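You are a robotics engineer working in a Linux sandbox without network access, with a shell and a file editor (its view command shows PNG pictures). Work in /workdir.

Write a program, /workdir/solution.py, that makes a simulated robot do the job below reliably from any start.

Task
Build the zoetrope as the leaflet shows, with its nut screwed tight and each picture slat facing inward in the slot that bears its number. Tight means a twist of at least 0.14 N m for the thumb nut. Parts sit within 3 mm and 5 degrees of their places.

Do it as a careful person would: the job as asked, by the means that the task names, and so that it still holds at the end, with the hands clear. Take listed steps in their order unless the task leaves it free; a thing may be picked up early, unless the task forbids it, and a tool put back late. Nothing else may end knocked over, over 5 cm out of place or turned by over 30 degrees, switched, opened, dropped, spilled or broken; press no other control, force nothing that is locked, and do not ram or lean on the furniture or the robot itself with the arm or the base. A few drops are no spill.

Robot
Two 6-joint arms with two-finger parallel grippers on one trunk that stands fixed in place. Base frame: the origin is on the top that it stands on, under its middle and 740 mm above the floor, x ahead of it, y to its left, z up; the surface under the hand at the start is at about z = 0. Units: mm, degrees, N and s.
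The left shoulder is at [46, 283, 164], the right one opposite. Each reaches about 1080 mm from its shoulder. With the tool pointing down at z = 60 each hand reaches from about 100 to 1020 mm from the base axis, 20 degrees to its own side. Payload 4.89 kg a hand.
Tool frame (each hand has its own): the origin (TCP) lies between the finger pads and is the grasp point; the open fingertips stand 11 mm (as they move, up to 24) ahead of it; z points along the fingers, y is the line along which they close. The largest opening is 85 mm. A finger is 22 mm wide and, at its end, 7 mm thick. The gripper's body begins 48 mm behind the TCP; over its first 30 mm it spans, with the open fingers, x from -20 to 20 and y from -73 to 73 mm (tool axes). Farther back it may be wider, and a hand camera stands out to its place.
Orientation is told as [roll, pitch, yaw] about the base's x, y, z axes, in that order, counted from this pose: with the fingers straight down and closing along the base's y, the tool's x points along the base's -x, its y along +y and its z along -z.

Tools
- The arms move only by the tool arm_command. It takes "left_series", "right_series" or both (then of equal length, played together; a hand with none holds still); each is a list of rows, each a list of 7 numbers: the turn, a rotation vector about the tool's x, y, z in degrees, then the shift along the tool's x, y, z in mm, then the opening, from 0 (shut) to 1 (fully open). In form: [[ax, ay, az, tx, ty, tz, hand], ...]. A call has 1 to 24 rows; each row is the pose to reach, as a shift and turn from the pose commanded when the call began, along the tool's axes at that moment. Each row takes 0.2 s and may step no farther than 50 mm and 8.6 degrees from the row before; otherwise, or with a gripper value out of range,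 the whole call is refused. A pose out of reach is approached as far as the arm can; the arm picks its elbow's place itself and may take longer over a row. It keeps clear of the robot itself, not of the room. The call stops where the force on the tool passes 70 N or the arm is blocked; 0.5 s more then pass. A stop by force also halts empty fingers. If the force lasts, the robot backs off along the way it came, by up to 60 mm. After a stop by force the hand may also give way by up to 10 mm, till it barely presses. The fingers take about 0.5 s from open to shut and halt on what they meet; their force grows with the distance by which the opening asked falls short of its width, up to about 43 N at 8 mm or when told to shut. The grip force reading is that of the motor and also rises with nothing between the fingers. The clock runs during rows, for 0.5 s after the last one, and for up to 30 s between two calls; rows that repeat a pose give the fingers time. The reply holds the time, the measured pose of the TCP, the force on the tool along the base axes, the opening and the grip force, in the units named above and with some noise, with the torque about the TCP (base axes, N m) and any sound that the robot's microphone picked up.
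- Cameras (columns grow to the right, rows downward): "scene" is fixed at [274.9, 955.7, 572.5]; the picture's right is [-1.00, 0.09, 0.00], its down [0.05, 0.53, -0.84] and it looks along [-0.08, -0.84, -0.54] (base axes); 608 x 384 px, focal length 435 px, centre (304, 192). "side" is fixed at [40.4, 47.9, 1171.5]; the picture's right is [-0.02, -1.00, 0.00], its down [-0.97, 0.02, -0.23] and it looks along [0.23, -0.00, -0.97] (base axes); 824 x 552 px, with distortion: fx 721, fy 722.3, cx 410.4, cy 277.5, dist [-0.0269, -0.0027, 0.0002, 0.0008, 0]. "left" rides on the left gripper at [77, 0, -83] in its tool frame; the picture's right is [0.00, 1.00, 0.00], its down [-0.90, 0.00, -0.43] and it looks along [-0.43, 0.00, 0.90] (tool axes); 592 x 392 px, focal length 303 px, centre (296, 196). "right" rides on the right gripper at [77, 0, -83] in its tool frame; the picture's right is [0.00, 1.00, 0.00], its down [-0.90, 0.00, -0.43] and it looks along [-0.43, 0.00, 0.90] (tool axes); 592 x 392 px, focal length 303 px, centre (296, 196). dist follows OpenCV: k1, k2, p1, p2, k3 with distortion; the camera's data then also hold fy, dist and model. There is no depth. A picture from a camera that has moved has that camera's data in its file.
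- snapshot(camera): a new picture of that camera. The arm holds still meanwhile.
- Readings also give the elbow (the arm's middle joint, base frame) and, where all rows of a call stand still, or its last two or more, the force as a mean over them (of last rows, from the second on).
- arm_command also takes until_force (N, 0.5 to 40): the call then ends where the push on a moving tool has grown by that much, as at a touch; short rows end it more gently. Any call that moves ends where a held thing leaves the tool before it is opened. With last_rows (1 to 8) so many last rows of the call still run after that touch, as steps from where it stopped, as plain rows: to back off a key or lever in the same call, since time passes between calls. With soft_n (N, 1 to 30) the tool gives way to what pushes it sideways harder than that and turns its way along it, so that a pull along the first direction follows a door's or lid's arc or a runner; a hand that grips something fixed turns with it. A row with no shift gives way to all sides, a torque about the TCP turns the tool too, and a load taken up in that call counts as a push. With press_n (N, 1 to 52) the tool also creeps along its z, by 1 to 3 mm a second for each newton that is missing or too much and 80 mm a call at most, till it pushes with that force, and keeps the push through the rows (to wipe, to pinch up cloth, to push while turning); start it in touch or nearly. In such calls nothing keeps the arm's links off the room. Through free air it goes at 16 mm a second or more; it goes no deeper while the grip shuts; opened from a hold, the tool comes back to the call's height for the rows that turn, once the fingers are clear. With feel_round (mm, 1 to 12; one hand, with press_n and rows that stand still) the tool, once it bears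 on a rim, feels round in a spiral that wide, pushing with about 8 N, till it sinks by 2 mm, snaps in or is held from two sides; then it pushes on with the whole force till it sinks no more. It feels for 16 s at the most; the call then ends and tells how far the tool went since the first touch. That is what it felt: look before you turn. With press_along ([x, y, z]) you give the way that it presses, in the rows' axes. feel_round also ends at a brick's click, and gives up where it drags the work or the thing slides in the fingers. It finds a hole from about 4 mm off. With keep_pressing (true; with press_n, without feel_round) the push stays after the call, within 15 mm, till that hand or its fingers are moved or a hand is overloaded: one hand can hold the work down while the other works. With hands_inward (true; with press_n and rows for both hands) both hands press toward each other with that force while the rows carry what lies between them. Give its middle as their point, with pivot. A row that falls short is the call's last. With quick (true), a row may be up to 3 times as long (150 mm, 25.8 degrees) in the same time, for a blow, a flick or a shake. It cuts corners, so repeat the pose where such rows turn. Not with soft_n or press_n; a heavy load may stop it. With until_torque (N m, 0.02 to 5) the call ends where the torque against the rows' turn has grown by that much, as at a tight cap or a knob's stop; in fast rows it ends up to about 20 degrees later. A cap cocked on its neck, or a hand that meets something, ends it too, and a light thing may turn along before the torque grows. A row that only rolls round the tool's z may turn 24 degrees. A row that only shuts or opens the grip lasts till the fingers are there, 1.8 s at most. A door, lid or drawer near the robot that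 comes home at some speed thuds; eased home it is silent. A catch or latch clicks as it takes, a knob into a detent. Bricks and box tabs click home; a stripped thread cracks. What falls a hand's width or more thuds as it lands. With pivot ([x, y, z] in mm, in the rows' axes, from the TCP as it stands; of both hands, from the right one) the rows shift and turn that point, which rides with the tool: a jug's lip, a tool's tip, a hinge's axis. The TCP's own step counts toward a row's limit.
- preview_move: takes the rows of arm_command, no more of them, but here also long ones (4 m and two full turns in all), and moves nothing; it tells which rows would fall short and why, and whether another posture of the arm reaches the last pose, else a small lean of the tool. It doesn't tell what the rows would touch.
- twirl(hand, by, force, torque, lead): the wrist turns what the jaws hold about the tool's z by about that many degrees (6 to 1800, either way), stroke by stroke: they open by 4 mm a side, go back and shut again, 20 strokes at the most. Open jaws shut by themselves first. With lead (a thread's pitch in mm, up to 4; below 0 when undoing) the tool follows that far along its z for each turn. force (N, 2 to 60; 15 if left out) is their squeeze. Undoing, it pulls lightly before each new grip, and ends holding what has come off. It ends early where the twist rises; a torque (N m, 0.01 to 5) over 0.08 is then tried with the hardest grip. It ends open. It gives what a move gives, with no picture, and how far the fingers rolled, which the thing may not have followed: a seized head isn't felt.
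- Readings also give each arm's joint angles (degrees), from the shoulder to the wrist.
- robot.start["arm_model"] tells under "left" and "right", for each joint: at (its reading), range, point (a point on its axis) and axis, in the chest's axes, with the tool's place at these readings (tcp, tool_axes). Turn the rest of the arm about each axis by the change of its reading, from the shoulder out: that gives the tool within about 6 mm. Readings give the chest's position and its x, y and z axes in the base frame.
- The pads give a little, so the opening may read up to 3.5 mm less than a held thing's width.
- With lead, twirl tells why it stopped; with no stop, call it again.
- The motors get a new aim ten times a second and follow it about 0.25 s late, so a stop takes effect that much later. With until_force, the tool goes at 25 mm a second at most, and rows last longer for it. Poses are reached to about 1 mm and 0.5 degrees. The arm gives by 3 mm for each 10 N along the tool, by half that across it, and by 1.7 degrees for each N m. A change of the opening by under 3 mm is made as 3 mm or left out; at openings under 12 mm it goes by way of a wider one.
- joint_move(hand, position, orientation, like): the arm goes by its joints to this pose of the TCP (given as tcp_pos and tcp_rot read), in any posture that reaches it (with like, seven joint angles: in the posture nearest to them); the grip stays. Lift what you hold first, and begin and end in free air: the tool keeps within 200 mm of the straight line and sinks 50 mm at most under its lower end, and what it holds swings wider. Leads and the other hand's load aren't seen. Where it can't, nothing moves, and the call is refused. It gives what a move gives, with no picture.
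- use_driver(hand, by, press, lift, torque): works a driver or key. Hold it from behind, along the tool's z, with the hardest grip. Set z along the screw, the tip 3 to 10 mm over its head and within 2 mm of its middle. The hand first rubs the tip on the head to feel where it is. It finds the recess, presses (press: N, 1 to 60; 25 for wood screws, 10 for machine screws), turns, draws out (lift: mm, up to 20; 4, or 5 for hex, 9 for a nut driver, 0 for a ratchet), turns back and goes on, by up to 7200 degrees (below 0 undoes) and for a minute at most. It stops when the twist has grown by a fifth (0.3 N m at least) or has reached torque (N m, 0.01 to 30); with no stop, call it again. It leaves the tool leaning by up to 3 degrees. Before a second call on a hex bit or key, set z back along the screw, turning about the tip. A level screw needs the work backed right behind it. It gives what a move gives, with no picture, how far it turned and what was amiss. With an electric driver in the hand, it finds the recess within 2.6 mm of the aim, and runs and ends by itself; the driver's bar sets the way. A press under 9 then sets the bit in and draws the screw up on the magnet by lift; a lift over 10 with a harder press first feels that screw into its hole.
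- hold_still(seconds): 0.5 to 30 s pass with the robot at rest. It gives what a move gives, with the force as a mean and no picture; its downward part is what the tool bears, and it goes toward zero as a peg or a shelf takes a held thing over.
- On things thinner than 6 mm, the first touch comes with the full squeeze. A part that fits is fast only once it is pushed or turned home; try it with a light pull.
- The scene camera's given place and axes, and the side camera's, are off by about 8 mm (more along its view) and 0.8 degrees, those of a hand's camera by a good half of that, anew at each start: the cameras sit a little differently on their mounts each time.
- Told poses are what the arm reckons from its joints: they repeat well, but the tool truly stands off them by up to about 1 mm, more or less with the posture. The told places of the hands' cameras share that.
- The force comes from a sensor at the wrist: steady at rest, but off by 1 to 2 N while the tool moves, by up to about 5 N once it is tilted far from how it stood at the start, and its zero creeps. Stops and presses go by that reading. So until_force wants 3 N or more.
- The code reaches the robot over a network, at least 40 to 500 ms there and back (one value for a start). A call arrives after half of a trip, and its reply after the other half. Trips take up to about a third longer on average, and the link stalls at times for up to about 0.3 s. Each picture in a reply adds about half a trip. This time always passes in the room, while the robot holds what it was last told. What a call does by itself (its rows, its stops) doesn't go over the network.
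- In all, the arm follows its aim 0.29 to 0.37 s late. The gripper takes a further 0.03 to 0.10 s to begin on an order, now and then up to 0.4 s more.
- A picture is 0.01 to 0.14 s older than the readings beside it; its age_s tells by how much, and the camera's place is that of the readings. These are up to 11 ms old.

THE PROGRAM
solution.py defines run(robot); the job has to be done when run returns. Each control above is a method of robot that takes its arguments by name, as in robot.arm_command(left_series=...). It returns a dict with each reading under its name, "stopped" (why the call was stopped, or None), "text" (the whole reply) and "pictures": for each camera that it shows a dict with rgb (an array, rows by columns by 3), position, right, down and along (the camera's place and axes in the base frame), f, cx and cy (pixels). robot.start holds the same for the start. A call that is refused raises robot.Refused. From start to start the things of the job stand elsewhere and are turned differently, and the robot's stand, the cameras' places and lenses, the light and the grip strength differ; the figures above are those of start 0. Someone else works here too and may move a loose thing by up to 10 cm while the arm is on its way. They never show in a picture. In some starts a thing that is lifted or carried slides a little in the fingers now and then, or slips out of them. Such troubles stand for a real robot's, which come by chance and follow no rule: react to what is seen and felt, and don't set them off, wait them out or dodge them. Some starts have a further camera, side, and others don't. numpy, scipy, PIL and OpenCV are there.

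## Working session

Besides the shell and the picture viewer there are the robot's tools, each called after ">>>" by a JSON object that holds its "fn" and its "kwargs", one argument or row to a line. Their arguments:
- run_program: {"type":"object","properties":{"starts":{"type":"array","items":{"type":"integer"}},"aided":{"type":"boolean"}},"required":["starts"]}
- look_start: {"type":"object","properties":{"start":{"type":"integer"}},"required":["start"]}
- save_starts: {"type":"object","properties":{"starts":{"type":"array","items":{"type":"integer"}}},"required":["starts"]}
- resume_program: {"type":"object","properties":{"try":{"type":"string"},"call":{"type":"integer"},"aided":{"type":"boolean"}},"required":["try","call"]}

Start 0 reads:
t: 0.0
left_tcp_pos: [506.4, 241.3, 255.4]
left_tcp_rot: [0.0, 0.0, 0.0]
left_ft_force: [0.0, 0.0, 0.0]
left_wrist_torque: [0.0, 0.0, 0.0]
left_finger_gap: 85.2
left_grasp_force: 0.1
left_joint angles: [5.6, -2.6, 0.0, 106.1, 103.4, 90.0, 5.7]
left_elbow: [40.0, 415.0, 589.1]
right_tcp_pos: [530.6, -182.3, 264.7]
right_tcp_rot: [0.0, 0.0, 0.0]
right_ft_force: [0.0, 0.0, 0.0]
right_wrist_torque: [0.0, 0.0, 0.0]
right_finger_gap: 85.2
right_grasp_force: 0.1
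right_joint angles: [12.1, 3.6, 0.0, 98.4, 102.0, 90.0, 12.1]
right_elbow: [83.8, -408.1, 587.9]
chest position: [-0.0, 0.2, 164.0]
chest axes: [[1.0, 0.0, 0.0], [0.0, 1.0, 0.0], [0.0, 0.0, 1.0]]
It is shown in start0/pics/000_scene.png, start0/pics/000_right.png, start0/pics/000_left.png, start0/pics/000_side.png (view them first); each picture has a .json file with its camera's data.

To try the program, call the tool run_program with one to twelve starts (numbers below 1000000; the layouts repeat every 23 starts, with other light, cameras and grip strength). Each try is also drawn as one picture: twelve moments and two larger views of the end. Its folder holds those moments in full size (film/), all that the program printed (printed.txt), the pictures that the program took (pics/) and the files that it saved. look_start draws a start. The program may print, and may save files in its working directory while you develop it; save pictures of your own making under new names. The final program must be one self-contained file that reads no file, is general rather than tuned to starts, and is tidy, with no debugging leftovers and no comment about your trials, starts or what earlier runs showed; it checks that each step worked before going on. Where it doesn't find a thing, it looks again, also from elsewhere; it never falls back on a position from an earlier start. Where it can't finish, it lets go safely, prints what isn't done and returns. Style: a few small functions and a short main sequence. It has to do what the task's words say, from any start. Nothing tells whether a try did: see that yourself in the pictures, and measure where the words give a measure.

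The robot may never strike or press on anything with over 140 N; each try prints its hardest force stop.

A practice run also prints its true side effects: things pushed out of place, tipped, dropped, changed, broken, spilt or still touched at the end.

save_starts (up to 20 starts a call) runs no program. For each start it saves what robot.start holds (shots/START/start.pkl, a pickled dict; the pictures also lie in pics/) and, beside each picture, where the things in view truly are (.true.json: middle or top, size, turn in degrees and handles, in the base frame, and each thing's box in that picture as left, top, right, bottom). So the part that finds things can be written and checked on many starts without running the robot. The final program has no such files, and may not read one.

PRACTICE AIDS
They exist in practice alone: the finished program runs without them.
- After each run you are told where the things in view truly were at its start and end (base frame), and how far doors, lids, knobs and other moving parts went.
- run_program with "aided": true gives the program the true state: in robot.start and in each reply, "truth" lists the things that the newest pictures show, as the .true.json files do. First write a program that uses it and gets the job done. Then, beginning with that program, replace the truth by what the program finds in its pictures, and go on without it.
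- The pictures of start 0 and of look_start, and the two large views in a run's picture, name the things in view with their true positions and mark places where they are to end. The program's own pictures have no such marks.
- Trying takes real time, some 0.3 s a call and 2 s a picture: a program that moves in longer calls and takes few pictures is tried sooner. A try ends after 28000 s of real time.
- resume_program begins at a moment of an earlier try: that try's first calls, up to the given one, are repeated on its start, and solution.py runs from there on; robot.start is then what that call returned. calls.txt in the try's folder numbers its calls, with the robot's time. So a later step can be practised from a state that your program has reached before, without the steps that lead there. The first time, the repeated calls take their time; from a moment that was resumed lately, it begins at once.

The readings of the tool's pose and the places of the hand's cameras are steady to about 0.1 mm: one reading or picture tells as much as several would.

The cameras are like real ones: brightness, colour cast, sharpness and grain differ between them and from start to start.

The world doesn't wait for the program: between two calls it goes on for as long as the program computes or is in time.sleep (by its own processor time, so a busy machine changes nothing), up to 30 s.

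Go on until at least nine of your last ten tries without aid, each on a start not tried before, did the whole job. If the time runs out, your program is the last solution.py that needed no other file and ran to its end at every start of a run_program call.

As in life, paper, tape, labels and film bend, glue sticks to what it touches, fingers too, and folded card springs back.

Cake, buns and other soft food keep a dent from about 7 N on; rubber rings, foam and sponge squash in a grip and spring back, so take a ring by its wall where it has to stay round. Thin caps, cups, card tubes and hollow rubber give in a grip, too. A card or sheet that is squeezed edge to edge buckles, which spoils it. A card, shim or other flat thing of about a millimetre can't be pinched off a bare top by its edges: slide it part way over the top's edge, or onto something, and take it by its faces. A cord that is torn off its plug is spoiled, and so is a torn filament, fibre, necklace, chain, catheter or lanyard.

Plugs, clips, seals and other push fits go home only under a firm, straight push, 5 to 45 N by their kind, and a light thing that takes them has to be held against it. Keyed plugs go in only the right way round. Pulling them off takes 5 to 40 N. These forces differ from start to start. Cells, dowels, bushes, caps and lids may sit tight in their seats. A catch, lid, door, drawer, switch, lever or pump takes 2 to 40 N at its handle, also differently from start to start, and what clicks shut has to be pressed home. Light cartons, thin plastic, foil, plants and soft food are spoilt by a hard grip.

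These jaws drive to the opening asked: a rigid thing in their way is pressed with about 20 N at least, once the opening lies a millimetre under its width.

```bash
cd /workdir; ls -laR . | head -50; cat start0/pics/*.json; nproc; free -g; python3 -c "import cv2,scipy,numpy;print(cv2.__version__,scipy.__version__,numpy.__version__)"
```

```text
.:
total 16
drwxr-xr-x  4 agent agent 4096 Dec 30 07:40 .
drwxr-xr-x 22 root  root  4096 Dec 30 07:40 ..
drwxr-xr-x  2 agent agent 4096 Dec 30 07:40 pics
drwxr-xr-x  3 agent agent 4096 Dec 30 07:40 start0

./pics:
total 8
drwxr-xr-x 2 agent agent 4096 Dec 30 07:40 .
drwxr-xr-x 4 agent agent 4096 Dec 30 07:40 ..

./start0:
total 12
drwxr-xr-x 3 agent agent 4096 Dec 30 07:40 .
drwxr-xr-x 4 agent agent 4096 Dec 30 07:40 ..
drwxr-xr-x 2 agent agent 4096 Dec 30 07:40 pics

./start0/pics:
total 1528
drwxr-xr-x 2 agent agent   4096 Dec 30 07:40 .
drwxr-xr-x 3 agent agent   4096 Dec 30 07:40 ..
-rw-r--r-- 1 agent agent    193 Jan  1  1970 000_left.json
-rw-r--r-- 1 agent agent 262831 Jan  1  1970 000_left.png
-rw-r--r-- 1 agent agent    195 Jan  1  1970 000_right.json
-rw-r--r-- 1 agent agent 339493 Jan  1  1970 000_right.png
-rw-r--r-- 1 agent agent    193 Jan  1  1970 000_scene.json
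-rw-r--r-- 1 agent agent 372545 Jan  1  1970 000_scene.png
-rw-r--r-- 1 agent agent    274 Jan  1  1970 000_side.json
-rw-r--r-- 1 agent agent 559036 Jan  1  1970 000_side.png
{"position": [430.0, 240.6, 339.2], "right": [0.001, 1.0, -0.0002], "down": [0.9022, -0.0007, 0.4312], "along": [0.4312, -0.0006, -0.9022], "f": 302.9, "cx": 296.0, "cy": 196.0, "age_s": 0.046}{"position": [454.6, -182.7, 347.2], "right": [0.0007, 1.0, -0.0003], "down": [0.9022, -0.0005, 0.4315], "along": [0.4315, -0.0006, -0.9022], "f": 302.9, "cx": 296.0, "cy": 196.0, "age_s": 0.024}{"position": [274.9, 955.7, 572.5], "right": [-0.9957, 0.0925, 0.0], "down": [0.0496, 0.534, -0.844], "along": [-0.0781, -0.8404, -0.5363], "f": 435.3, "cx": 304.0, "cy": 192.0, "age_s": 0.096}{"position": [40.4, 47.9, 1171.5], "right": [-0.0169, -0.9999, 0.0], "down": [-0.9722, 0.0164, -0.2338], "along": [0.2337, -0.0039, -0.9723], "f": 721.0, "cx": 410.4, "cy": 277.5, "fy": 722.3, "dist": [-0.0269, -0.0027, 0.0002, 0.0008, 0], "model": "radial", "age_s": 0.092}2
               total        used        free      shared  buff/cache   available
Mem:               3           0           3           0           0           3
Swap:              0           0           0
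4.12.0 1.16.1 2.3.5
```

View /workdir/start0/pics/000_scene.png

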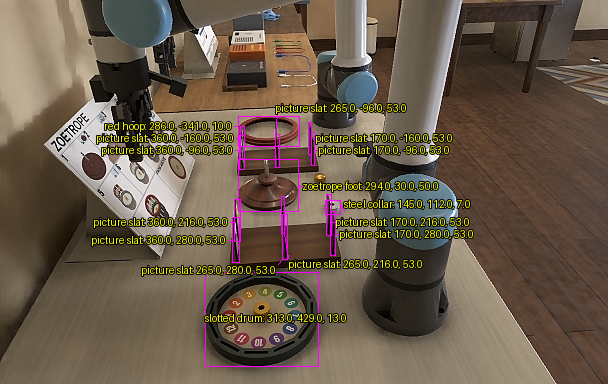

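View /workdir/start0/pics/000_side.png

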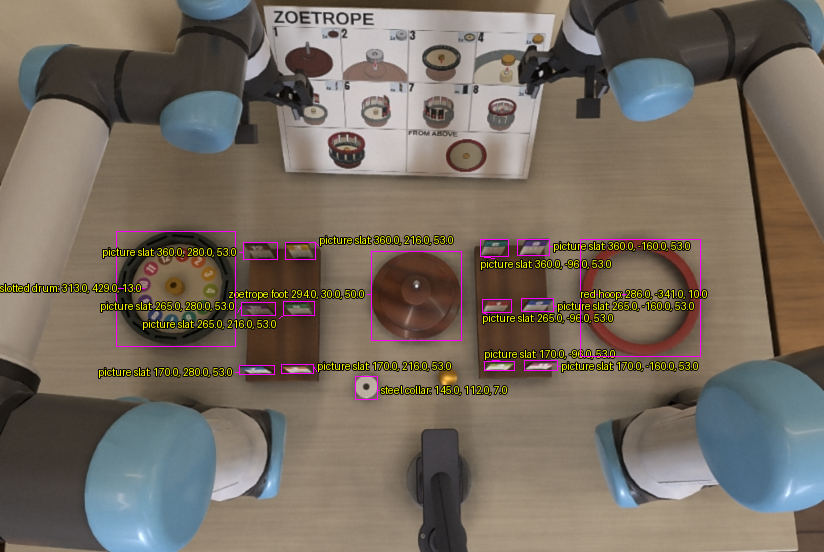

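View /workdir/start0/pics/000_left.png

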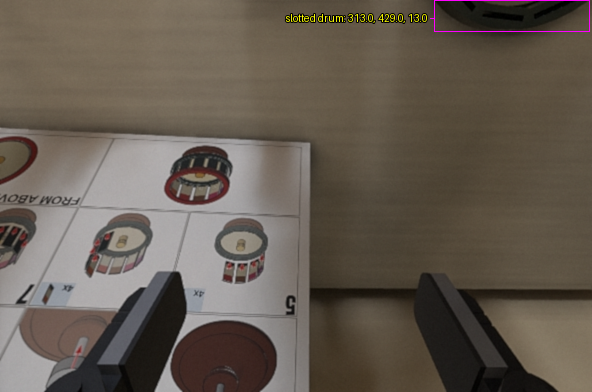

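View /workdir/start0/pics/000_right.png

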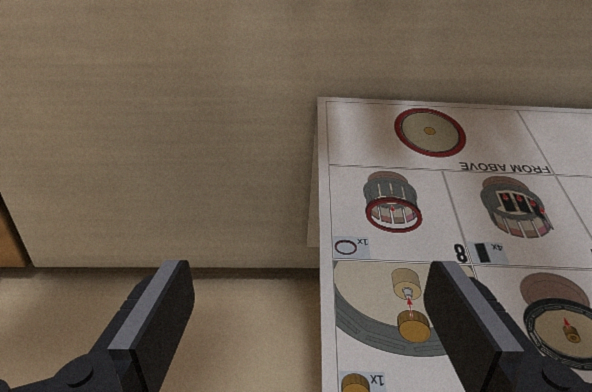

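>>> {"fn": "save_starts", "kwargs": {
  "starts": [0,1,2,3,4,5,6,7,8,9,10,11]
}}

```text
shots/0: start.pkl, pics/000_scene.true.json, pics/000_right.true.json, pics/000_left.true.json, pics/000_side.true.json
shots/1: start.pkl, pics/000_scene.true.json, pics/000_right.true.json, pics/000_left.true.json, pics/000_side.true.json
shots/2: start.pkl, pics/000_scene.true.json, pics/000_right.true.json, pics/000_left.true.json, pics/000_side.true.json
shots/3: start.pkl, pics/000_scene.true.json, pics/000_right.true.json, pics/000_left.true.json, pics/000_side.true.json
shots/4: start.pkl, pics/000_scene.true.json, pics/000_right.true.json, pics/000_left.true.json, pics/000_side.true.json
shots/5: start.pkl, pics/000_scene.true.json, pics/000_right.true.json, pics/000_left.true.json, pics/000_side.true.json
shots/6: start.pkl, pics/000_scene.true.json, pics/000_right.true.json, pics/000_left.true.json, pics/000_side.true.json
shots/7: start.pkl, pics/000_scene.true.json, pics/000_right.true.json, pics/000_left.true.json, pics/000_side.true.json
shots/8: start.pkl, pics/000_scene.true.json, pics/000_right.true.json, pics/000_left.true.json, pics/000_side.true.json
shots/9: start.pkl, pics/000_scene.true.json, pics/000_right.true.json, pics/000_left.true.json, pics/000_side.true.json
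shots/10: start.pkl, pics/000_scene.true.json, pics/000_right.true.json, pics/000_left.true.json, pics/000_side.true.json
shots/11: start.pkl, pics/000_scene.true.json, pics/000_right.true.json, pics/000_left.true.json, pics/000_side.true.json
```

```bash
cd /workdir; ls -R shots | head -40; cat shots/0/pics/*side.true.json
```

```text
shots:
0
1
10
11
2
3
4
5
6
7
8
9

shots/0:
pics
start.pkl

shots/0/pics:
000_left.json
000_left.png
000_left.true.json
000_right.json
000_right.png
000_right.true.json
000_scene.json
000_scene.png
000_scene.true.json
000_side.json
000_side.png
000_side.true.json

shots/1:
pics
start.pkl

shots/1/pics:
000_left.json
000_left.png
000_left.true.json
{"time_s": 0.0, "things": [{"name": "zoetrope foot", "centre": [294.0, 30.0, 50.0], "size": [150.0, 150.0, 99.0], "yaw": -105.0, "tilt": 0, "foot_top_z": [0.0, 100.0], "box": [371, 251, 461, 340]}, {"name": "steel collar", "centre": [145.0, 112.0, 7.0], "size": [36.0, 36.0, 14.0], "yaw": -75.0, "tilt": 0, "foot_top_z": [0.0, 14.0], "box": [355, 376, 377, 399]}, {"name": "slotted drum", "centre": [313.0, 429.0, 13.0], "size": [192.0, 192.0, 26.0], "yaw": -96.0, "tilt": 0, "foot_top_z": [0.0, 26.0], "box": [116, 231, 235, 346]}, {"name": "picture slat", "centre": [265.0, -96.0, 53.0], "size": [36.0, 4.0, 95.0], "yaw": -90.0, "tilt": 0, "foot_top_z": [5.0, 100.0], "box": [482, 299, 511, 312]}, {"name": "picture slat", "centre": [170.0, 216.0, 53.0], "size": [36.0, 4.0, 95.0], "yaw": -90.0, "tilt": 0, "foot_top_z": [5.0, 100.0], "box": [281, 364, 313, 373]}, {"name": "picture slat", "centre": [360.0, 216.0, 53.0], "size": [36.0, 4.0, 95.0], "yaw": -90.0, "tilt": 0, "foot_top_z": [5.0, 100.0], "box": [285, 242, 315, 259]}, {"name": "picture slat", "centre": [170.0, -96.0, 53.0], "size": [36.0, 4.0, 95.0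], "yaw": -90.0, "tilt": 0, "foot_top_z": [5.0, 100.0], "box": [484, 361, 514, 370]}, {"name": "picture slat", "centre": [265.0, 216.0, 53.0], "size": [36.0, 4.0, 95.0], "yaw": -90.0, "tilt": 0, "foot_top_z": [5.0, 100.0], "box": [283, 301, 314, 315]}, {"name": "picture slat", "centre": [360.0, -96.0, 53.0], "size": [36.0, 4.0, 95.0], "yaw": -90.0, "tilt": 0, "foot_top_z": [5.0, 100.0], "box": [480, 239, 508, 256]}, {"name": "picture slat", "centre": [170.0, 280.0, 53.0], "size": [36.0, 4.0, 95.0], "yaw": -90.0, "tilt": 0, "foot_top_z": [5.0, 100.0], "box": [239, 365, 274, 374]}, {"name": "picture slat", "centre": [265.0, -160.0, 53.0], "size": [36.0, 4.0, 95.0], "yaw": -90.0, "tilt": 0, "foot_top_z": [5.0, 100.0], "box": [521, 298, 553, 311]}, {"name": "picture slat", "centre": [360.0, -160.0, 53.0], "size": [36.0, 4.0, 95.0], "yaw": -90.0, "tilt": 0, "foot_top_z": [5.0, 100.0], "box": [517, 239, 549, 255]}, {"name": "picture slat", "centre": [265.0, 280.0, 53.0], "size": [36.0, 4.0, 95.0], "yaw": -90.0, "tilt": 0, "foot_top_z": [5.0, 100.0], "box": [241, 302, 275, 315]}, {"name": "picture slat", "centre": [170.0, -160.0, 53.0], "size": [36.0, 4.0, 95.0], "yaw": -90.0, "tilt": 0, "foot_top_z": [5.0, 100.0], "box": [524, 360, 557, 370]}, {"name": "picture slat", "centre": [360.0, 280.0, 53.0], "size": [36.0, 4.0, 95.0], "yaw": -90.0, "tilt": 0, "foot_top_z": [5.0, 100.0], "box": [243, 242, 277, 259]}, {"name": "red hoop", "centre": [286.0, -341.0, 10.0], "size": [194.0, 194.0, 20.0], "yaw": -62.0, "tilt": 0, "foot_top_z": [0.0, 20.0], "box": [580, 239, 700, 356]}]}
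```

```bash
cd /workdir; cat > /tmp/a.py <<'E'
import pickle,json,glob,numpy as np
s=pickle.load(open('shots/0/start.pkl','rb'))
for k,v in s.items():
    if k=='pictures':
        for c,p in v.items(): print(c,{a:(b.shape if a=='rgb' else b) for a,b in p.items()})
    else: print(k,v)
for i in range(12):
    s=pickle.load(open(f'shots/{i}/start.pkl','rb'))
    print('==',i,list(s['pictures']),s['left_tcp_pos'],s['right_tcp_pos'],s['chest position'] if 'chest position' in s else None)
    for c,p in s['pictures'].items(): print('   ',c,p['rgb'].shape,p['position'],p['along'],p['f'],p.get('dist'))
    th={}
    for f in glob.glob(f'shots/{i}/pics/*.true.json'):
        for t in json.load(open(f))['things']:
            th[(t['name'],tuple(t['centre']))]=t
    for k in sorted(th):
        print('  ',k,th[k]['size'],th[k]['yaw'])
E
python3 /tmp/a.py
```

```text
stopped None
text t: 0.0
left_tcp_pos: [506.4, 241.3, 255.4]
left_tcp_rot: [0.0, 0.0, 0.0]
left_ft_force: [0.0, 0.0, 0.0]
left_wrist_torque: [0.0, 0.0, 0.0]
left_finger_gap: 85.2
left_grasp_force: 0.1
left_joint angles: [5.6, -2.6, 0.0, 106.1, 103.4, 90.0, 5.7]
left_elbow: [40.0, 415.0, 589.1]
right_tcp_pos: [530.6, -182.3, 264.7]
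right_tcp_rot: [0.0, 0.0, 0.0]
right_ft_force: [0.0, 0.0, 0.0]
right_wrist_torque: [0.0, 0.0, 0.0]
right_finger_gap: 85.2
right_grasp_force: 0.1
right_joint angles: [12.1, 3.6, 0.0, 98.4, 102.0, 90.0, 12.1]
right_elbow: [83.8, -408.1, 587.9]
chest position: [-0.0, 0.2, 164.0]
chest axes: [[1.0, 0.0, 0.0], [0.0, 1.0, 0.0], [0.0, 0.0, 1.0]]
t 0.0
left_tcp_pos [506.4, 241.3, 255.4]
left_tcp_rot [0.0, 0.0, 0.0]
left_ft_force [0.0, 0.0, 0.0]
left_wrist_torque [0.0, 0.0, 0.0]
left_finger_gap 85.2
left_grasp_force 0.1
left_joint angles [5.6, -2.6, 0.0, 106.1, 103.4, 90.0, 5.7]
left_elbow [40.0, 415.0, 589.1]
right_tcp_pos [530.6, -182.3, 264.7]
right_tcp_rot [0.0, 0.0, 0.0]
right_ft_force [0.0, 0.0, 0.0]
right_wrist_torque [0.0, 0.0, 0.0]
right_finger_gap 85.2
right_grasp_force 0.1
right_joint angles [12.1, 3.6, 0.0, 98.4, 102.0, 90.0, 12.1]
right_elbow [83.8, -408.1, 587.9]
chest position [-0.0, 0.2, 164.0]
chest axes [[1.0, 0.0, 0.0], [0.0, 1.0, 0.0], [0.0, 0.0, 1.0]]
scene {'position': array([274.9, 955.7, 572.5]), 'right': array([-0.9957,  0.0925,  0.    ]), 'down': array([ 0.0496,  0.534 , -0.844 ]), 'along': array([-0.0781, -0.8404, -0.5363]), 'f': 435.3, 'cx': 304.0, 'cy': 192.0, 'age_s': 0.096, 'rgb': (384, 608, 3)}
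right {'position': array([ 454.6, -182.7,  347.2]), 'right': array([ 7.e-04,  1.e+00, -3.e-04]), 'down': array([ 9.022e-01, -5.000e-04,  4.315e-01]), 'along': array([ 4.315e-01, -6.000e-04, -9.022e-01]), 'f': 302.9, 'cx': 296.0, 'cy': 196.0, 'age_s': 0.024, 'rgb': (392, 592, 3)}
left {'position': array([430. , 240.6, 339.2]), 'right': array([ 1.e-03,  1.e+00, -2.e-04]), 'down': array([ 9.022e-01, -7.000e-04,  4.312e-01]), 'along': array([ 4.312e-01, -6.000e-04, -9.022e-01]), 'f': 302.9, 'cx': 296.0, 'cy': 196.0, 'age_s': 0.046, 'rgb': (392, 592, 3)}
side {'position': array([  40.4,   47.9, 1171.5]), 'right': array([-0.0169, -0.9999,  0.    ]), 'down': array([-0.9722,  0.0164, -0.2338]), 'along': array([ 0.2337, -0.0039, -0.9723]), 'f': 721.0, 'cx': 410.4, 'cy': 277.5, 'fy': 722.3, 'dist': array([-0.0269, -0.0027,  0.0002,  0.0008,  0.    ]), 'model': 'radial', 'age_s': 0.092, 'rgb': (552, 824, 3)}
arm_model {'left': {'at': [5.65, -2.64, 0.0, 106.05, 103.38, 90.01, 5.65], 'range': [[-170.0, 170.0], [-95.0, 112.0], [0.0, 0.0], [2.0, 164.0], [-66.0, 273.0], [-170.0, 170.0], [-175.0, 175.0]], 'point': [[60.0, 420.0, 0.0], [46.4, 282.7, 0.0], [46.4, 282.7, 0.0], [39.8, 415.0, 424.6], [419.3, 377.4, 333.6], [406.8, 251.0, 333.6], [506.3, 241.2, 233.6]], 'axis': [[0.0, 0.0, -1.0], [0.0984, 0.9951, 0.0], [0.0, 0.0, 0.0], [0.0984, 0.9951, 0.0], [-0.0984, -0.9951, 0.0], [0.9951, -0.0984, -0.0005], [0.0005, -0.0003, 1.0]], 'slides': [False, False, False, False, False, False, False], 'tcp': [506.2, 241.3, 91.5], 'tool_axes': [[-1.0, 0.0, 0.0005], [0.0, 1.0, 0.0003], [-0.0005, 0.0003, -1.0]]}, 'right': {'at': [12.07, 3.57, 0.0, 98.45, 102.02, 89.99, 12.05], 'range': [[-170.0, 170.0], [-95.0, 112.0], [0.0, 0.0], [2.0, 164.0], [-66.0, 273.0], [-170.0, 170.0], [-175.0, 175.0]], 'point':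 [[60.0, -420.0, 0.0], [31.2, -285.0, 0.0], [31.2, -285.0, 0.0], [84.4, -407.6, 424.2], [459.3, -327.5, 342.6], [432.8, -203.3, 342.6], [530.6, -182.4, 242.6]], 'axis': [[0.0, 0.0, 1.0], [-0.209, 0.9779, 0.0], [0.0, 0.0, 0.0], [-0.209, 0.9779, 0.0], [0.209, -0.9779, 0.0], [-0.9779, -0.209, -0.0001], [0.0001, 0.0003, -1.0]], 'slides': [False, False, False, False, False, False, False], 'tcp': [530.6, -182.3, 100.6], 'tool_axes': [[-1.0, -0.0002, -0.0001], [-0.0002, 1.0, 0.0003], [0.0001, 0.0003, -1.0]]}}
== 0 ['scene', 'right', 'left', 'side'] [506.4, 241.3, 255.4] [530.6, -182.3, 264.7] [-0.0, 0.2, 164.0]
    scene (384, 608, 3) [274.9 955.7 572.5] [-0.0781 -0.8404 -0.5363] 435.3 None
    right (392, 592, 3) [ 454.6 -182.7  347.2] [ 4.315e-01 -6.000e-04 -9.022e-01] 302.9 None
    left (392, 592, 3) [430.  240.6 339.2] [ 4.312e-01 -6.000e-04 -9.022e-01] 302.9 None
    side (552, 824, 3) [  40.4   47.9 1171.5] [ 0.2337 -0.0039 -0.9723] 721.0 [-0.0269 -0.0027  0.0002  0.0008  0.    ]
   ('picture slat', (170.0, -160.0, 53.0)) [36.0, 4.0, 95.0] -90.0
   ('picture slat', (170.0, -96.0, 53.0)) [36.0, 4.0, 95.0] -90.0
   ('picture slat', (170.0, 216.0, 53.0)) [36.0, 4.0, 95.0] -90.0
   ('picture slat', (170.0, 280.0, 53.0)) [36.0, 4.0, 95.0] -90.0
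   ('picture slat', (265.0, -160.0, 53.0)) [36.0, 4.0, 95.0] -90.0
   ('picture slat', (265.0, -96.0, 53.0)) [36.0, 4.0, 95.0] -90.0
   ('picture slat', (265.0, 216.0, 53.0)) [36.0, 4.0, 95.0] -90.0
   ('picture slat', (265.0, 280.0, 53.0)) [36.0, 4.0, 95.0] -90.0
   ('picture slat', (360.0, -160.0, 53.0)) [36.0, 4.0, 95.0] -90.0
   ('picture slat', (360.0, -96.0, 53.0)) [36.0, 4.0, 95.0] -90.0
   ('picture slat', (360.0, 216.0, 53.0)) [36.0, 4.0, 95.0] -90.0
   ('picture slat', (360.0, 280.0, 53.0)) [36.0, 4.0, 95.0] -90.0
   ('red hoop', (286.0, -341.0, 10.0)) [194.0, 194.0, 20.0] -62.0
   ('slotted drum', (313.0, 429.0, 13.0)) [192.0, 192.0, 26.0] -96.0
   ('steel collar', (145.0, 112.0, 7.0)) [36.0, 36.0, 14.0] -75.0
   ('zoetrope foot', (294.0, 30.0, 50.0)) [150.0, 150.0, 99.0] -105.0
== 1 ['scene', 'right', 'left', 'side'] [589.9, 389.1, 261.5] [584.1, -162.6, 318.1] [-0.2, -0.1, 163.9]
    scene (384, 608, 3) [ 304.5 1040.8  433.4] [-0.0325 -0.9201 -0.3904] 453.1 None
    right (392, 592, 3) [ 506.5 -162.1  400.9] [ 0.4306 -0.0023 -0.9026] 302.9 None
    left (392, 592, 3) [512.7 389.7 345.1] [ 4.315e-01 -2.000e-04 -9.021e-01] 302.9 None
    side (552, 824, 3) [ -16.1  -18.1 1141.2] [ 0.3011  0.0323 -0.953 ] 595.4 [-0.0269 -0.0027  0.0002  0.0008  0.    ]
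   ('picture slat', (170.0, -160.0, 53.0)) [36.0, 4.0, 95.0] -90.0
   ('picture slat', (170.0, -96.0, 53.0)) [36.0, 4.0, 95.0] -90.0
   ('picture slat', (170.0, 216.0, 53.0)) [36.0, 4.0, 95.0] -90.0
   ('picture slat', (170.0, 280.0, 53.0)) [36.0, 4.0, 95.0] -90.0
   ('picture slat', (265.0, -160.0, 53.0)) [36.0, 4.0, 95.0] -90.0
   ('picture slat', (265.0, -96.0, 53.0)) [36.0, 4.0, 95.0] -90.0
   ('picture slat', (265.0, 216.0, 53.0)) [36.0, 4.0, 95.0] -90.0
   ('picture slat', (265.0, 280.0, 53.0)) [36.0, 4.0, 95.0] -90.0
   ('picture slat', (360.0, -160.0, 53.0)) [36.0, 4.0, 95.0] -90.0
   ('picture slat', (360.0, -96.0, 53.0)) [36.0, 4.0, 95.0] -90.0
   ('picture slat', (360.0, 216.0, 53.0)) [36.0, 4.0, 95.0] -90.0
   ('picture slat', (360.0, 280.0, 53.0)) [36.0, 4.0, 95.0] -90.0
   ('red hoop', (266.0, -344.0, 10.0)) [194.0, 194.0, 20.0] -92.0
   ('slotted drum', (257.0, 464.0, 13.0)) [192.0, 192.0, 26.0] -120.0
   ('steel collar', (106.0, 98.0, 7.0)) [36.0, 36.0, 14.0] -120.0
   ('zoetrope foot', (293.0, 63.0, 50.0)) [150.0, 150.0, 99.0] -102.0
== 2 ['scene', 'right', 'left', 'side'] [573.9, 514.4, 353.2] [547.1, -123.7, 267.6] [-0.1, -0.1, 164.1]
    scene (384, 608, 3) [ 207.  -792.2  528. ] [ 0.121   0.869  -0.4797] 397.6 None
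    right (392, 592, 3) [ 470.9 -124.6  350.2] [ 0.4311 -0.0018 -0.9024] 302.9 None
    left (392, 592, 3) [497.1 513.7 436.8] [ 0.4303 -0.0028 -0.9027] 302.9 None
    side (552, 824, 3) [356.5 963.9 640.8] [-0.0406 -0.7884 -0.6139] 557.2 [-0.0269 -0.0027  0.0002  0.0008  0.    ]
   ('picture slat', (220.0, -110.0, 53.0)) [36.0, 4.0, 95.0] -90.0
   ('picture slat', (220.0, -46.0, 53.0)) [36.0, 4.0, 95.0] -90.0
   ('picture slat', (220.0, 266.0, 53.0)) [36.0, 4.0, 95.0] -90.0
   ('picture slat', (220.0, 330.0, 53.0)) [36.0, 4.0, 95.0] -90.0
   ('picture slat', (315.0, -110.0, 53.0)) [36.0, 4.0, 95.0] -90.0
   ('picture slat', (315.0, -46.0, 53.0)) [36.0, 4.0, 95.0] -90.0
   ('picture slat', (315.0, 266.0, 53.0)) [36.0, 4.0, 95.0] -90.0
   ('picture slat', (315.0, 330.0, 53.0)) [36.0, 4.0, 95.0] -90.0
   ('picture slat', (410.0, -110.0, 53.0)) [36.0, 4.0, 95.0] -90.0
   ('picture slat', (410.0, -46.0, 53.0)) [36.0, 4.0, 95.0] -90.0
   ('picture slat', (410.0, 266.0, 53.0)) [36.0, 4.0, 95.0] -90.0
   ('picture slat', (410.0, 330.0, 53.0)) [36.0, 4.0, 95.0] -90.0
   ('red hoop', (231.0, -279.0, 10.0)) [194.0, 194.0, 20.0] -88.0
   ('slotted drum', (275.0, 488.0, 13.0)) [192.0, 192.0, 26.0] -104.0
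   ('steel collar', (205.0, 120.0, 7.0)) [36.0, 36.0, 14.0] -103.0
   ('zoetrope foot', (358.0, 108.0, 50.0)) [150.0, 150.0, 99.0] -90.0
== 3 ['scene', 'right', 'left', 'side'] [534.0, 409.3, 277.5] [557.0, -68.4, 251.5] [0.0, -0.0, 164.0]
    scene (384, 608, 3) [ 184.2 -809.2  365.4] [ 0.1448  0.9384 -0.3136] 473.2 None
    right (392, 592, 3) [481.  -68.4 334.2] [ 4.320e-01 -7.000e-04 -9.018e-01] 302.9 None
    left (392, 592, 3) [457.4 408.8 361.3] [ 4.316e-01 -3.000e-04 -9.021e-01] 302.9 None
    side (552, 824, 3) [  28.6  -49.9 1077.7] [ 0.2509  0.2272 -0.941 ] 567.1 [-0.0269 -0.0027  0.0002  0.0008  0.    ]
   ('picture slat', (220.0, -110.0, 53.0)) [36.0, 4.0, 95.0] -90.0
   ('picture slat', (220.0, -46.0, 53.0)) [36.0, 4.0, 95.0] -90.0
   ('picture slat', (220.0, 266.0, 53.0)) [36.0, 4.0, 95.0] -90.0
   ('picture slat', (220.0, 330.0, 53.0)) [36.0, 4.0, 95.0] -90.0
   ('picture slat', (315.0, -110.0, 53.0)) [36.0, 4.0, 95.0] -90.0
   ('picture slat', (315.0, -46.0, 53.0)) [36.0, 4.0, 95.0] -90.0
   ('picture slat', (315.0, 266.0, 53.0)) [36.0, 4.0, 95.0] -90.0
   ('picture slat', (315.0, 330.0, 53.0)) [36.0, 4.0, 95.0] -90.0
   ('picture slat', (410.0, -110.0, 53.0)) [36.0, 4.0, 95.0] -90.0
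   ('picture slat', (410.0, -46.0, 53.0)) [36.0, 4.0, 95.0] -90.0
   ('picture slat', (410.0, 266.0, 53.0)) [36.0, 4.0, 95.0] -90.0
   ('picture slat', (410.0, 330.0, 53.0)) [36.0, 4.0, 95.0] -90.0
   ('red hoop', (203.0, -257.0, 10.0)) [194.0, 194.0, 20.0] -89.0
   ('slotted drum', (275.0, 469.0, 13.0)) [192.0, 192.0, 26.0] -88.0
   ('steel collar', (191.0, 178.0, 7.0)) [36.0, 36.0, 14.0] -70.0
   ('zoetrope foot', (322.0, 113.0, 50.0)) [150.0, 150.0, 99.0] -85.0
== 4 ['scene', 'right', 'left', 'side'] [476.7, 295.9, 264.1] [560.1, -32.2, 270.6] [-0.0, -0.0, 164.1]
    scene (384, 608, 3) [5.0000e-01 1.0337e+03 4.2770e+02] [ 0.2678 -0.8854 -0.38  ] 463.4 None
    right (392, 592, 3) [482.9 -33.  353.2] [ 4.303e-01 -3.000e-04 -9.026e-01] 302.9 None
    left (392, 592, 3) [399.5 295.5 347.3] [ 4.307e-01 -3.000e-04 -9.025e-01] 302.9 None
    side (552, 824, 3) [-111.8 1197.  1500.7] [ 0.2198 -0.5543 -0.8027] 721.0 [-0.0269 -0.0027  0.0002  0.0008  0.    ]
   ('picture slat', (220.0, -110.0, 53.0)) [36.0, 4.0, 95.0] -90.0
   ('picture slat', (220.0, -46.0, 53.0)) [36.0, 4.0, 95.0] -90.0
   ('picture slat', (220.0, 266.0, 53.0)) [36.0, 4.0, 95.0] -90.0
   ('picture slat', (220.0, 330.0, 53.0)) [36.0, 4.0, 95.0] -90.0
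   ('picture slat', (315.0, -110.0, 53.0)) [36.0, 4.0, 95.0] -90.0
   ('picture slat', (315.0, -46.0, 53.0)) [36.0, 4.0, 95.0] -90.0
   ('picture slat', (315.0, 266.0, 53.0)) [36.0, 4.0, 95.0] -90.0
   ('picture slat', (315.0, 330.0, 53.0)) [36.0, 4.0, 95.0] -90.0
   ('picture slat', (410.0, -110.0, 53.0)) [36.0, 4.0, 95.0] -90.0
   ('picture slat', (410.0, -46.0, 53.0)) [36.0, 4.0, 95.0] -90.0
   ('picture slat', (410.0, 266.0, 53.0)) [36.0, 4.0, 95.0] -90.0
   ('picture slat', (410.0, 330.0, 53.0)) [36.0, 4.0, 95.0] -90.0
   ('red hoop', (353.0, -303.0, 10.0)) [194.0, 194.0, 20.0] -102.0
   ('slotted drum', (258.0, 490.0, 13.0)) [192.0, 192.0, 26.0] -96.0
   ('steel collar', (164.0, 91.0, 7.0)) [36.0, 36.0, 14.0] -91.0
   ('zoetrope foot', (342.0, 132.0, 50.0)) [150.0, 150.0, 99.0] -81.0
== 5 ['scene', 'right', 'left', 'side'] [512.4, 457.5, 343.8] [602.5, -159.4, 253.2] [0.0, 0.1, 164.2]
    scene (384, 608, 3) [ 228.  -791.4  507.4] [ 0.1518  0.8636 -0.4809] 428.8 None
    right (392, 592, 3) [ 524.9 -159.2  335.8] [ 0.4294 -0.     -0.9031] 302.9 None
    left (392, 592, 3) [435.2 458.3 427.2] [ 0.4288 -0.0023 -0.9034] 302.9 None
    side (552, 824, 3) [  357.9 -1363.8  1048.9] [-0.0208  0.8234 -0.567 ] 721.0 [-0.0269 -0.0027  0.0002  0.0008  0.    ]
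   ('picture slat', (220.0, -110.0, 53.0)) [36.0, 4.0, 95.0] -90.0
   ('picture slat', (220.0, -46.0, 53.0)) [36.0, 4.0, 95.0] -90.0
   ('picture slat', (220.0, 266.0, 53.0)) [36.0, 4.0, 95.0] -90.0
   ('picture slat', (220.0, 330.0, 53.0)) [36.0, 4.0, 95.0] -90.0
   ('picture slat', (315.0, -110.0, 53.0)) [36.0, 4.0, 95.0] -90.0
   ('picture slat', (315.0, -46.0, 53.0)) [36.0, 4.0, 95.0] -90.0
   ('picture slat', (315.0, 266.0, 53.0)) [36.0, 4.0, 95.0] -90.0
   ('picture slat', (315.0, 330.0, 53.0)) [36.0, 4.0, 95.0] -90.0
   ('picture slat', (410.0, -110.0, 53.0)) [36.0, 4.0, 95.0] -90.0
   ('picture slat', (410.0, -46.0, 53.0)) [36.0, 4.0, 95.0] -90.0
   ('picture slat', (410.0, 266.0, 53.0)) [36.0, 4.0, 95.0] -90.0
   ('picture slat', (410.0, 330.0, 53.0)) [36.0, 4.0, 95.0] -90.0
   ('red hoop', (237.0, -264.0, 10.0)) [194.0, 194.0, 20.0] -101.0
   ('slotted drum', (421.0, 515.0, 13.0)) [192.0, 192.0, 26.0] -94.0
   ('steel collar', (140.0, 112.0, 7.0)) [36.0, 36.0, 14.0] -86.0
   ('zoetrope foot', (331.0, 78.0, 50.0)) [150.0, 150.0, 99.0] -99.0
== 6 ['scene', 'right', 'left', 'side'] [515.7, 221.1, 284.9] [529.1, -186.4, 286.4] [0.0, -0.1, 164.1]
    scene (384, 608, 3) [  620.3 -1177.5   696.7] [-0.283   0.8273 -0.4853] 527.5 None
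    right (392, 592, 3) [ 452.7 -185.8  369.5] [ 4.299e-01 -3.000e-04 -9.029e-01] 302.9 None
    left (392, 592, 3) [439.4 221.1 368.5] [ 4.299e-01 -5.000e-04 -9.028e-01] 302.9 None
    side (552, 824, 3) [ -88.6   -6.1 1151.4] [ 0.3088 -0.0195 -0.9509] 643.0 [-0.0269 -0.0027  0.0002  0.0008  0.    ]
   ('picture slat', (170.0, -160.0, 53.0)) [36.0, 4.0, 95.0] -90.0
   ('picture slat', (170.0, -96.0, 53.0)) [36.0, 4.0, 95.0] -90.0
   ('picture slat', (170.0, 216.0, 53.0)) [36.0, 4.0, 95.0] -90.0
   ('picture slat', (170.0, 280.0, 53.0)) [36.0, 4.0, 95.0] -90.0
   ('picture slat', (265.0, -160.0, 53.0)) [36.0, 4.0, 95.0] -90.0
   ('picture slat', (265.0, -96.0, 53.0)) [36.0, 4.0, 95.0] -90.0
   ('picture slat', (265.0, 216.0, 53.0)) [36.0, 4.0, 95.0] -90.0
   ('picture slat', (265.0, 280.0, 53.0)) [36.0, 4.0, 95.0] -90.0
   ('picture slat', (360.0, -160.0, 53.0)) [36.0, 4.0, 95.0] -90.0
   ('picture slat', (360.0, -96.0, 53.0)) [36.0, 4.0, 95.0] -90.0
   ('picture slat', (360.0, 216.0, 53.0)) [36.0, 4.0, 95.0] -90.0
   ('picture slat', (360.0, 280.0, 53.0)) [36.0, 4.0, 95.0] -90.0
   ('red hoop', (317.0, -342.0, 10.0)) [194.0, 194.0, 20.0] -125.0
   ('slotted drum', (276.0, 429.0, 13.0)) [192.0, 192.0, 26.0] -94.0
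   ('steel collar', (128.0, 89.0, 7.0)) [36.0, 36.0, 14.0] -79.0
   ('zoetrope foot', (296.0, 66.0, 50.0)) [150.0, 150.0, 99.0] -72.0
== 7 ['scene', 'right', 'left', 'side'] [619.0, 401.5, 351.9] [559.1, -48.9, 324.5] [0.1, 0.0, 163.9]
    scene (384, 608, 3) [ 249.1 -863.4  549.9] [ 0.0914  0.8651 -0.4932] 443.5 None
    right (392, 592, 3) [482.9 -48.6 407.2] [ 0.4314  0.0013 -0.9021] 302.9 None
    left (392, 592, 3) [542.4 401.3 435.3] [ 4.311e-01  9.000e-04 -9.023e-01] 302.9 None
    side (552, 824, 3) [   9.7   43.6 1143.3] [ 0.3104  0.0066 -0.9506] 579.2 [-0.0269 -0.0027  0.0002  0.0008  0.    ]
   ('picture slat', (220.0, -110.0, 53.0)) [36.0, 4.0, 95.0] -90.0
   ('picture slat', (220.0, -46.0, 53.0)) [36.0, 4.0, 95.0] -90.0
   ('picture slat', (220.0, 266.0, 53.0)) [36.0, 4.0, 95.0] -90.0
   ('picture slat', (220.0, 330.0, 53.0)) [36.0, 4.0, 95.0] -90.0
   ('picture slat', (315.0, -110.0, 53.0)) [36.0, 4.0, 95.0] -90.0
   ('picture slat', (315.0, -46.0, 53.0)) [36.0, 4.0, 95.0] -90.0
   ('picture slat', (315.0, 266.0, 53.0)) [36.0, 4.0, 95.0] -90.0
   ('picture slat', (315.0, 330.0, 53.0)) [36.0, 4.0, 95.0] -90.0
   ('picture slat', (410.0, -110.0, 53.0)) [36.0, 4.0, 95.0] -90.0
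   ('picture slat', (410.0, -46.0, 53.0)) [36.0, 4.0, 95.0] -90.0
   ('picture slat', (410.0, 266.0, 53.0)) [36.0, 4.0, 95.0] -90.0
   ('picture slat', (410.0, 330.0, 53.0)) [36.0, 4.0, 95.0] -90.0
   ('red hoop', (373.0, -289.0, 10.0)) [194.0, 194.0, 20.0] -125.0
   ('slotted drum', (260.0, 462.0, 13.0)) [192.0, 192.0, 26.0] -90.0
   ('steel collar', (165.0, 145.0, 7.0)) [36.0, 36.0, 14.0] -56.0
   ('zoetrope foot', (337.0, 130.0, 50.0)) [150.0, 150.0, 99.0] -104.0
== 8 ['scene', 'right', 'left', 'side'] [534.3, 373.5, 344.1] [555.1, -79.7, 260.2] [0.1, 0.1, 164.1]
    scene (384, 608, 3) [  -9.4 -829.8  413. ] [ 0.3337  0.8809 -0.3356] 511.2 None
    right (392, 592, 3) [477.7 -80.4 342.9] [ 0.4314  0.0032 -0.9022] 302.9 None
    left (392, 592, 3) [456.8 373.5 427.7] [ 0.4305  0.0031 -0.9026] 302.9 None
    side (552, 824, 3) [211.4 863.5 858.4] [ 0.0595 -0.5509 -0.8324] 632.4 [-0.0269 -0.0027  0.0002  0.0008  0.    ]
   ('picture slat', (220.0, -110.0, 53.0)) [36.0, 4.0, 95.0] -90.0
   ('picture slat', (220.0, -46.0, 53.0)) [36.0, 4.0, 95.0] -90.0
   ('picture slat', (220.0, 266.0, 53.0)) [36.0, 4.0, 95.0] -90.0
   ('picture slat', (220.0, 330.0, 53.0)) [36.0, 4.0, 95.0] -90.0
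   ('picture slat', (315.0, -110.0, 53.0)) [36.0, 4.0, 95.0] -90.0
   ('picture slat', (315.0, -46.0, 53.0)) [36.0, 4.0, 95.0] -90.0
   ('picture slat', (315.0, 266.0, 53.0)) [36.0, 4.0, 95.0] -90.0
   ('picture slat', (315.0, 330.0, 53.0)) [36.0, 4.0, 95.0] -90.0
   ('picture slat', (410.0, -110.0, 53.0)) [36.0, 4.0, 95.0] -90.0
   ('picture slat', (410.0, -46.0, 53.0)) [36.0, 4.0, 95.0] -90.0
   ('picture slat', (410.0, 266.0, 53.0)) [36.0, 4.0, 95.0] -90.0
   ('picture slat', (410.0, 330.0, 53.0)) [36.0, 4.0, 95.0] -90.0
   ('red hoop', (318.0, -291.0, 10.0)) [194.0, 194.0, 20.0] -101.0
   ('slotted drum', (275.0, 514.0, 13.0)) [192.0, 192.0, 26.0] -106.0
   ('steel collar', (183.0, 82.0, 7.0)) [36.0, 36.0, 14.0] -92.0
   ('zoetrope foot', (354.0, 140.0, 50.0)) [150.0, 150.0, 99.0] -103.0
== 9 ['scene', 'right', 'left', 'side'] [564.7, 334.3, 312.4] [517.9, -216.2, 302.2] [-0.1, 0.2, 163.8]
    scene (384, 608, 3) [ 525.5 1014.8  349.5] [-0.3395 -0.9034 -0.2619] 527.5 None
    right (392, 592, 3) [ 441.6 -215.6  384.9] [ 0.4307  0.0023 -0.9026] 302.9 None
    left (392, 592, 3) [488.5 334.2 396.1] [ 0.4295  0.0027 -0.9031] 302.9 None
    side (552, 824, 3) [ -12.1 -805.7  687.2] [ 0.3815  0.6787 -0.6275] 721.0 [-0.0269 -0.0027  0.0002  0.0008  0.    ]
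   ('picture slat', (170.0, -160.0, 53.0)) [36.0, 4.0, 95.0] -90.0
   ('picture slat', (170.0, -96.0, 53.0)) [36.0, 4.0, 95.0] -90.0
   ('picture slat', (170.0, 216.0, 53.0)) [36.0, 4.0, 95.0] -90.0
   ('picture slat', (170.0, 280.0, 53.0)) [36.0, 4.0, 95.0] -90.0
   ('picture slat', (265.0, -160.0, 53.0)) [36.0, 4.0, 95.0] -90.0
   ('picture slat', (265.0, -96.0, 53.0)) [36.0, 4.0, 95.0] -90.0
   ('picture slat', (265.0, 216.0, 53.0)) [36.0, 4.0, 95.0] -90.0
   ('picture slat', (265.0, 280.0, 53.0)) [36.0, 4.0, 95.0] -90.0
   ('picture slat', (360.0, -160.0, 53.0)) [36.0, 4.0, 95.0] -90.0
   ('picture slat', (360.0, -96.0, 53.0)) [36.0, 4.0, 95.0] -90.0
   ('picture slat', (360.0, 216.0, 53.0)) [36.0, 4.0, 95.0] -90.0
   ('picture slat', (360.0, 280.0, 53.0)) [36.0, 4.0, 95.0] -90.0
   ('red hoop', (276.0, -360.0, 10.0)) [194.0, 194.0, 20.0] -113.0
   ('slotted drum', (287.0, 459.0, 13.0)) [192.0, 192.0, 26.0] -110.0
   ('steel collar', (132.0, 89.0, 7.0)) [36.0, 36.0, 14.0] -62.0
   ('zoetrope foot', (306.0, 37.0, 50.0)) [150.0, 150.0, 99.0] -110.0
== 10 ['scene', 'right', 'left', 'side'] [659.8, 432.8, 315.6] [560.4, -35.3, 327.0] [-0.1, 0.0, 164.0]
    scene (384, 608, 3) [  20.2 -798.2  474.3] [ 0.3057  0.8633 -0.4016] 502.0 None
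    right (392, 592, 3) [482.9 -36.3 409.9] [ 4.293e-01 -1.000e-04 -9.032e-01] 302.9 None
    left (392, 592, 3) [582.4 432.7 399.3] [ 4.292e-01 -2.000e-04 -9.032e-01] 302.9 None
    side (552, 824, 3) [ 468.8 -946.2 1008.1] [-0.1202  0.7067 -0.6972] 702.4 [-0.0269 -0.0027  0.0002  0.0008  0.    ]
   ('picture slat', (220.0, -110.0, 53.0)) [36.0, 4.0, 95.0] -90.0
   ('picture slat', (220.0, -46.0, 53.0)) [36.0, 4.0, 95.0] -90.0
   ('picture slat', (220.0, 266.0, 53.0)) [36.0, 4.0, 95.0] -90.0
   ('picture slat', (220.0, 330.0, 53.0)) [36.0, 4.0, 95.0] -90.0
   ('picture slat', (315.0, -110.0, 53.0)) [36.0, 4.0, 95.0] -90.0
   ('picture slat', (315.0, -46.0, 53.0)) [36.0, 4.0, 95.0] -90.0
   ('picture slat', (315.0, 266.0, 53.0)) [36.0, 4.0, 95.0] -90.0
   ('picture slat', (315.0, 330.0, 53.0)) [36.0, 4.0, 95.0] -90.0
   ('picture slat', (410.0, -110.0, 53.0)) [36.0, 4.0, 95.0] -90.0
   ('picture slat', (410.0, -46.0, 53.0)) [36.0, 4.0, 95.0] -90.0
   ('picture slat', (410.0, 266.0, 53.0)) [36.0, 4.0, 95.0] -90.0
   ('picture slat', (410.0, 330.0, 53.0)) [36.0, 4.0, 95.0] -90.0
   ('red hoop', (348.0, -289.0, 10.0)) [194.0, 194.0, 20.0] -94.0
   ('slotted drum', (242.0, 505.0, 13.0)) [192.0, 192.0, 26.0] -98.0
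   ('steel collar', (185.0, 156.0, 7.0)) [36.0, 36.0, 14.0] -115.0
   ('zoetrope foot', (338.0, 120.0, 50.0)) [150.0, 150.0, 99.0] -103.0
== 11 ['scene', 'right', 'left', 'side'] [554.5, 440.1, 349.6] [553.8, -89.6, 322.3] [0.0, 0.0, 163.9]
    scene (384, 608, 3) [ 490.2 -793.   537.5] [-0.2134  0.8299 -0.5156] 404.0 None
    right (392, 592, 3) [476.5 -90.1 405.3] [ 0.4291  0.0017 -0.9033] 302.9 None
    left (392, 592, 3) [476.8 440.  432.8] [ 0.4295  0.0024 -0.903 ] 302.9 None
    side (552, 824, 3) [ 61.5 932.5 700.6] [ 0.2565 -0.7143 -0.6511] 527.2 [-0.0269 -0.0027  0.0002  0.0008  0.    ]
   ('picture slat', (220.0, -110.0, 53.0)) [36.0, 4.0, 95.0] -90.0
   ('picture slat', (220.0, -46.0, 53.0)) [36.0, 4.0, 95.0] -90.0
   ('picture slat', (220.0, 266.0, 53.0)) [36.0, 4.0, 95.0] -90.0
   ('picture slat', (220.0, 330.0, 53.0)) [36.0, 4.0, 95.0] -90.0
   ('picture slat', (315.0, -110.0, 53.0)) [36.0, 4.0, 95.0] -90.0
   ('picture slat', (315.0, -46.0, 53.0)) [36.0, 4.0, 95.0] -90.0
   ('picture slat', (315.0, 266.0, 53.0)) [36.0, 4.0, 95.0] -90.0
   ('picture slat', (315.0, 330.0, 53.0)) [36.0, 4.0, 95.0] -90.0
   ('picture slat', (410.0, -110.0, 53.0)) [36.0, 4.0, 95.0] -90.0
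   ('picture slat', (410.0, -46.0, 53.0)) [36.0, 4.0, 95.0] -90.0
   ('picture slat', (410.0, 266.0, 53.0)) [36.0, 4.0, 95.0] -90.0
   ('picture slat', (410.0, 330.0, 53.0)) [36.0, 4.0, 95.0] -90.0
   ('red hoop', (234.0, -305.0, 10.0)) [194.0, 194.0, 20.0] -98.0
   ('slotted drum', (363.0, 516.0, 13.0)) [192.0, 192.0, 26.0] -78.0
   ('steel collar', (166.0, 101.0, 7.0)) [36.0, 36.0, 14.0] -119.0
   ('zoetrope foot', (362.0, 127.0, 50.0)) [150.0, 150.0, 99.0] -114.0
```

```bash
cd /workdir; mkdir -p v; cat > /tmp/m.py <<'E'
import cv2,numpy as np,sys
def mont(files,out,cols,w,h):
    ims=[cv2.resize(cv2.imread(f),(w,h),interpolation=cv2.INTER_AREA) for f in files]
    while len(ims)%cols: ims.append(np.zeros_like(ims[0]))
    cv2.imwrite(out,np.vstack([np.hstack(ims[i:i+cols]) for i in range(0,len(ims),cols)]))
mont([f'shots/{i}/pics/000_side.png' for i in range(12)],'v/side.png',3,618,414)
mont([f'shots/{i}/pics/000_scene.png' for i in range(12)],'v/scene.png',3,608,384)
E
python3 /tmp/m.py
```

```text
(no output)
```

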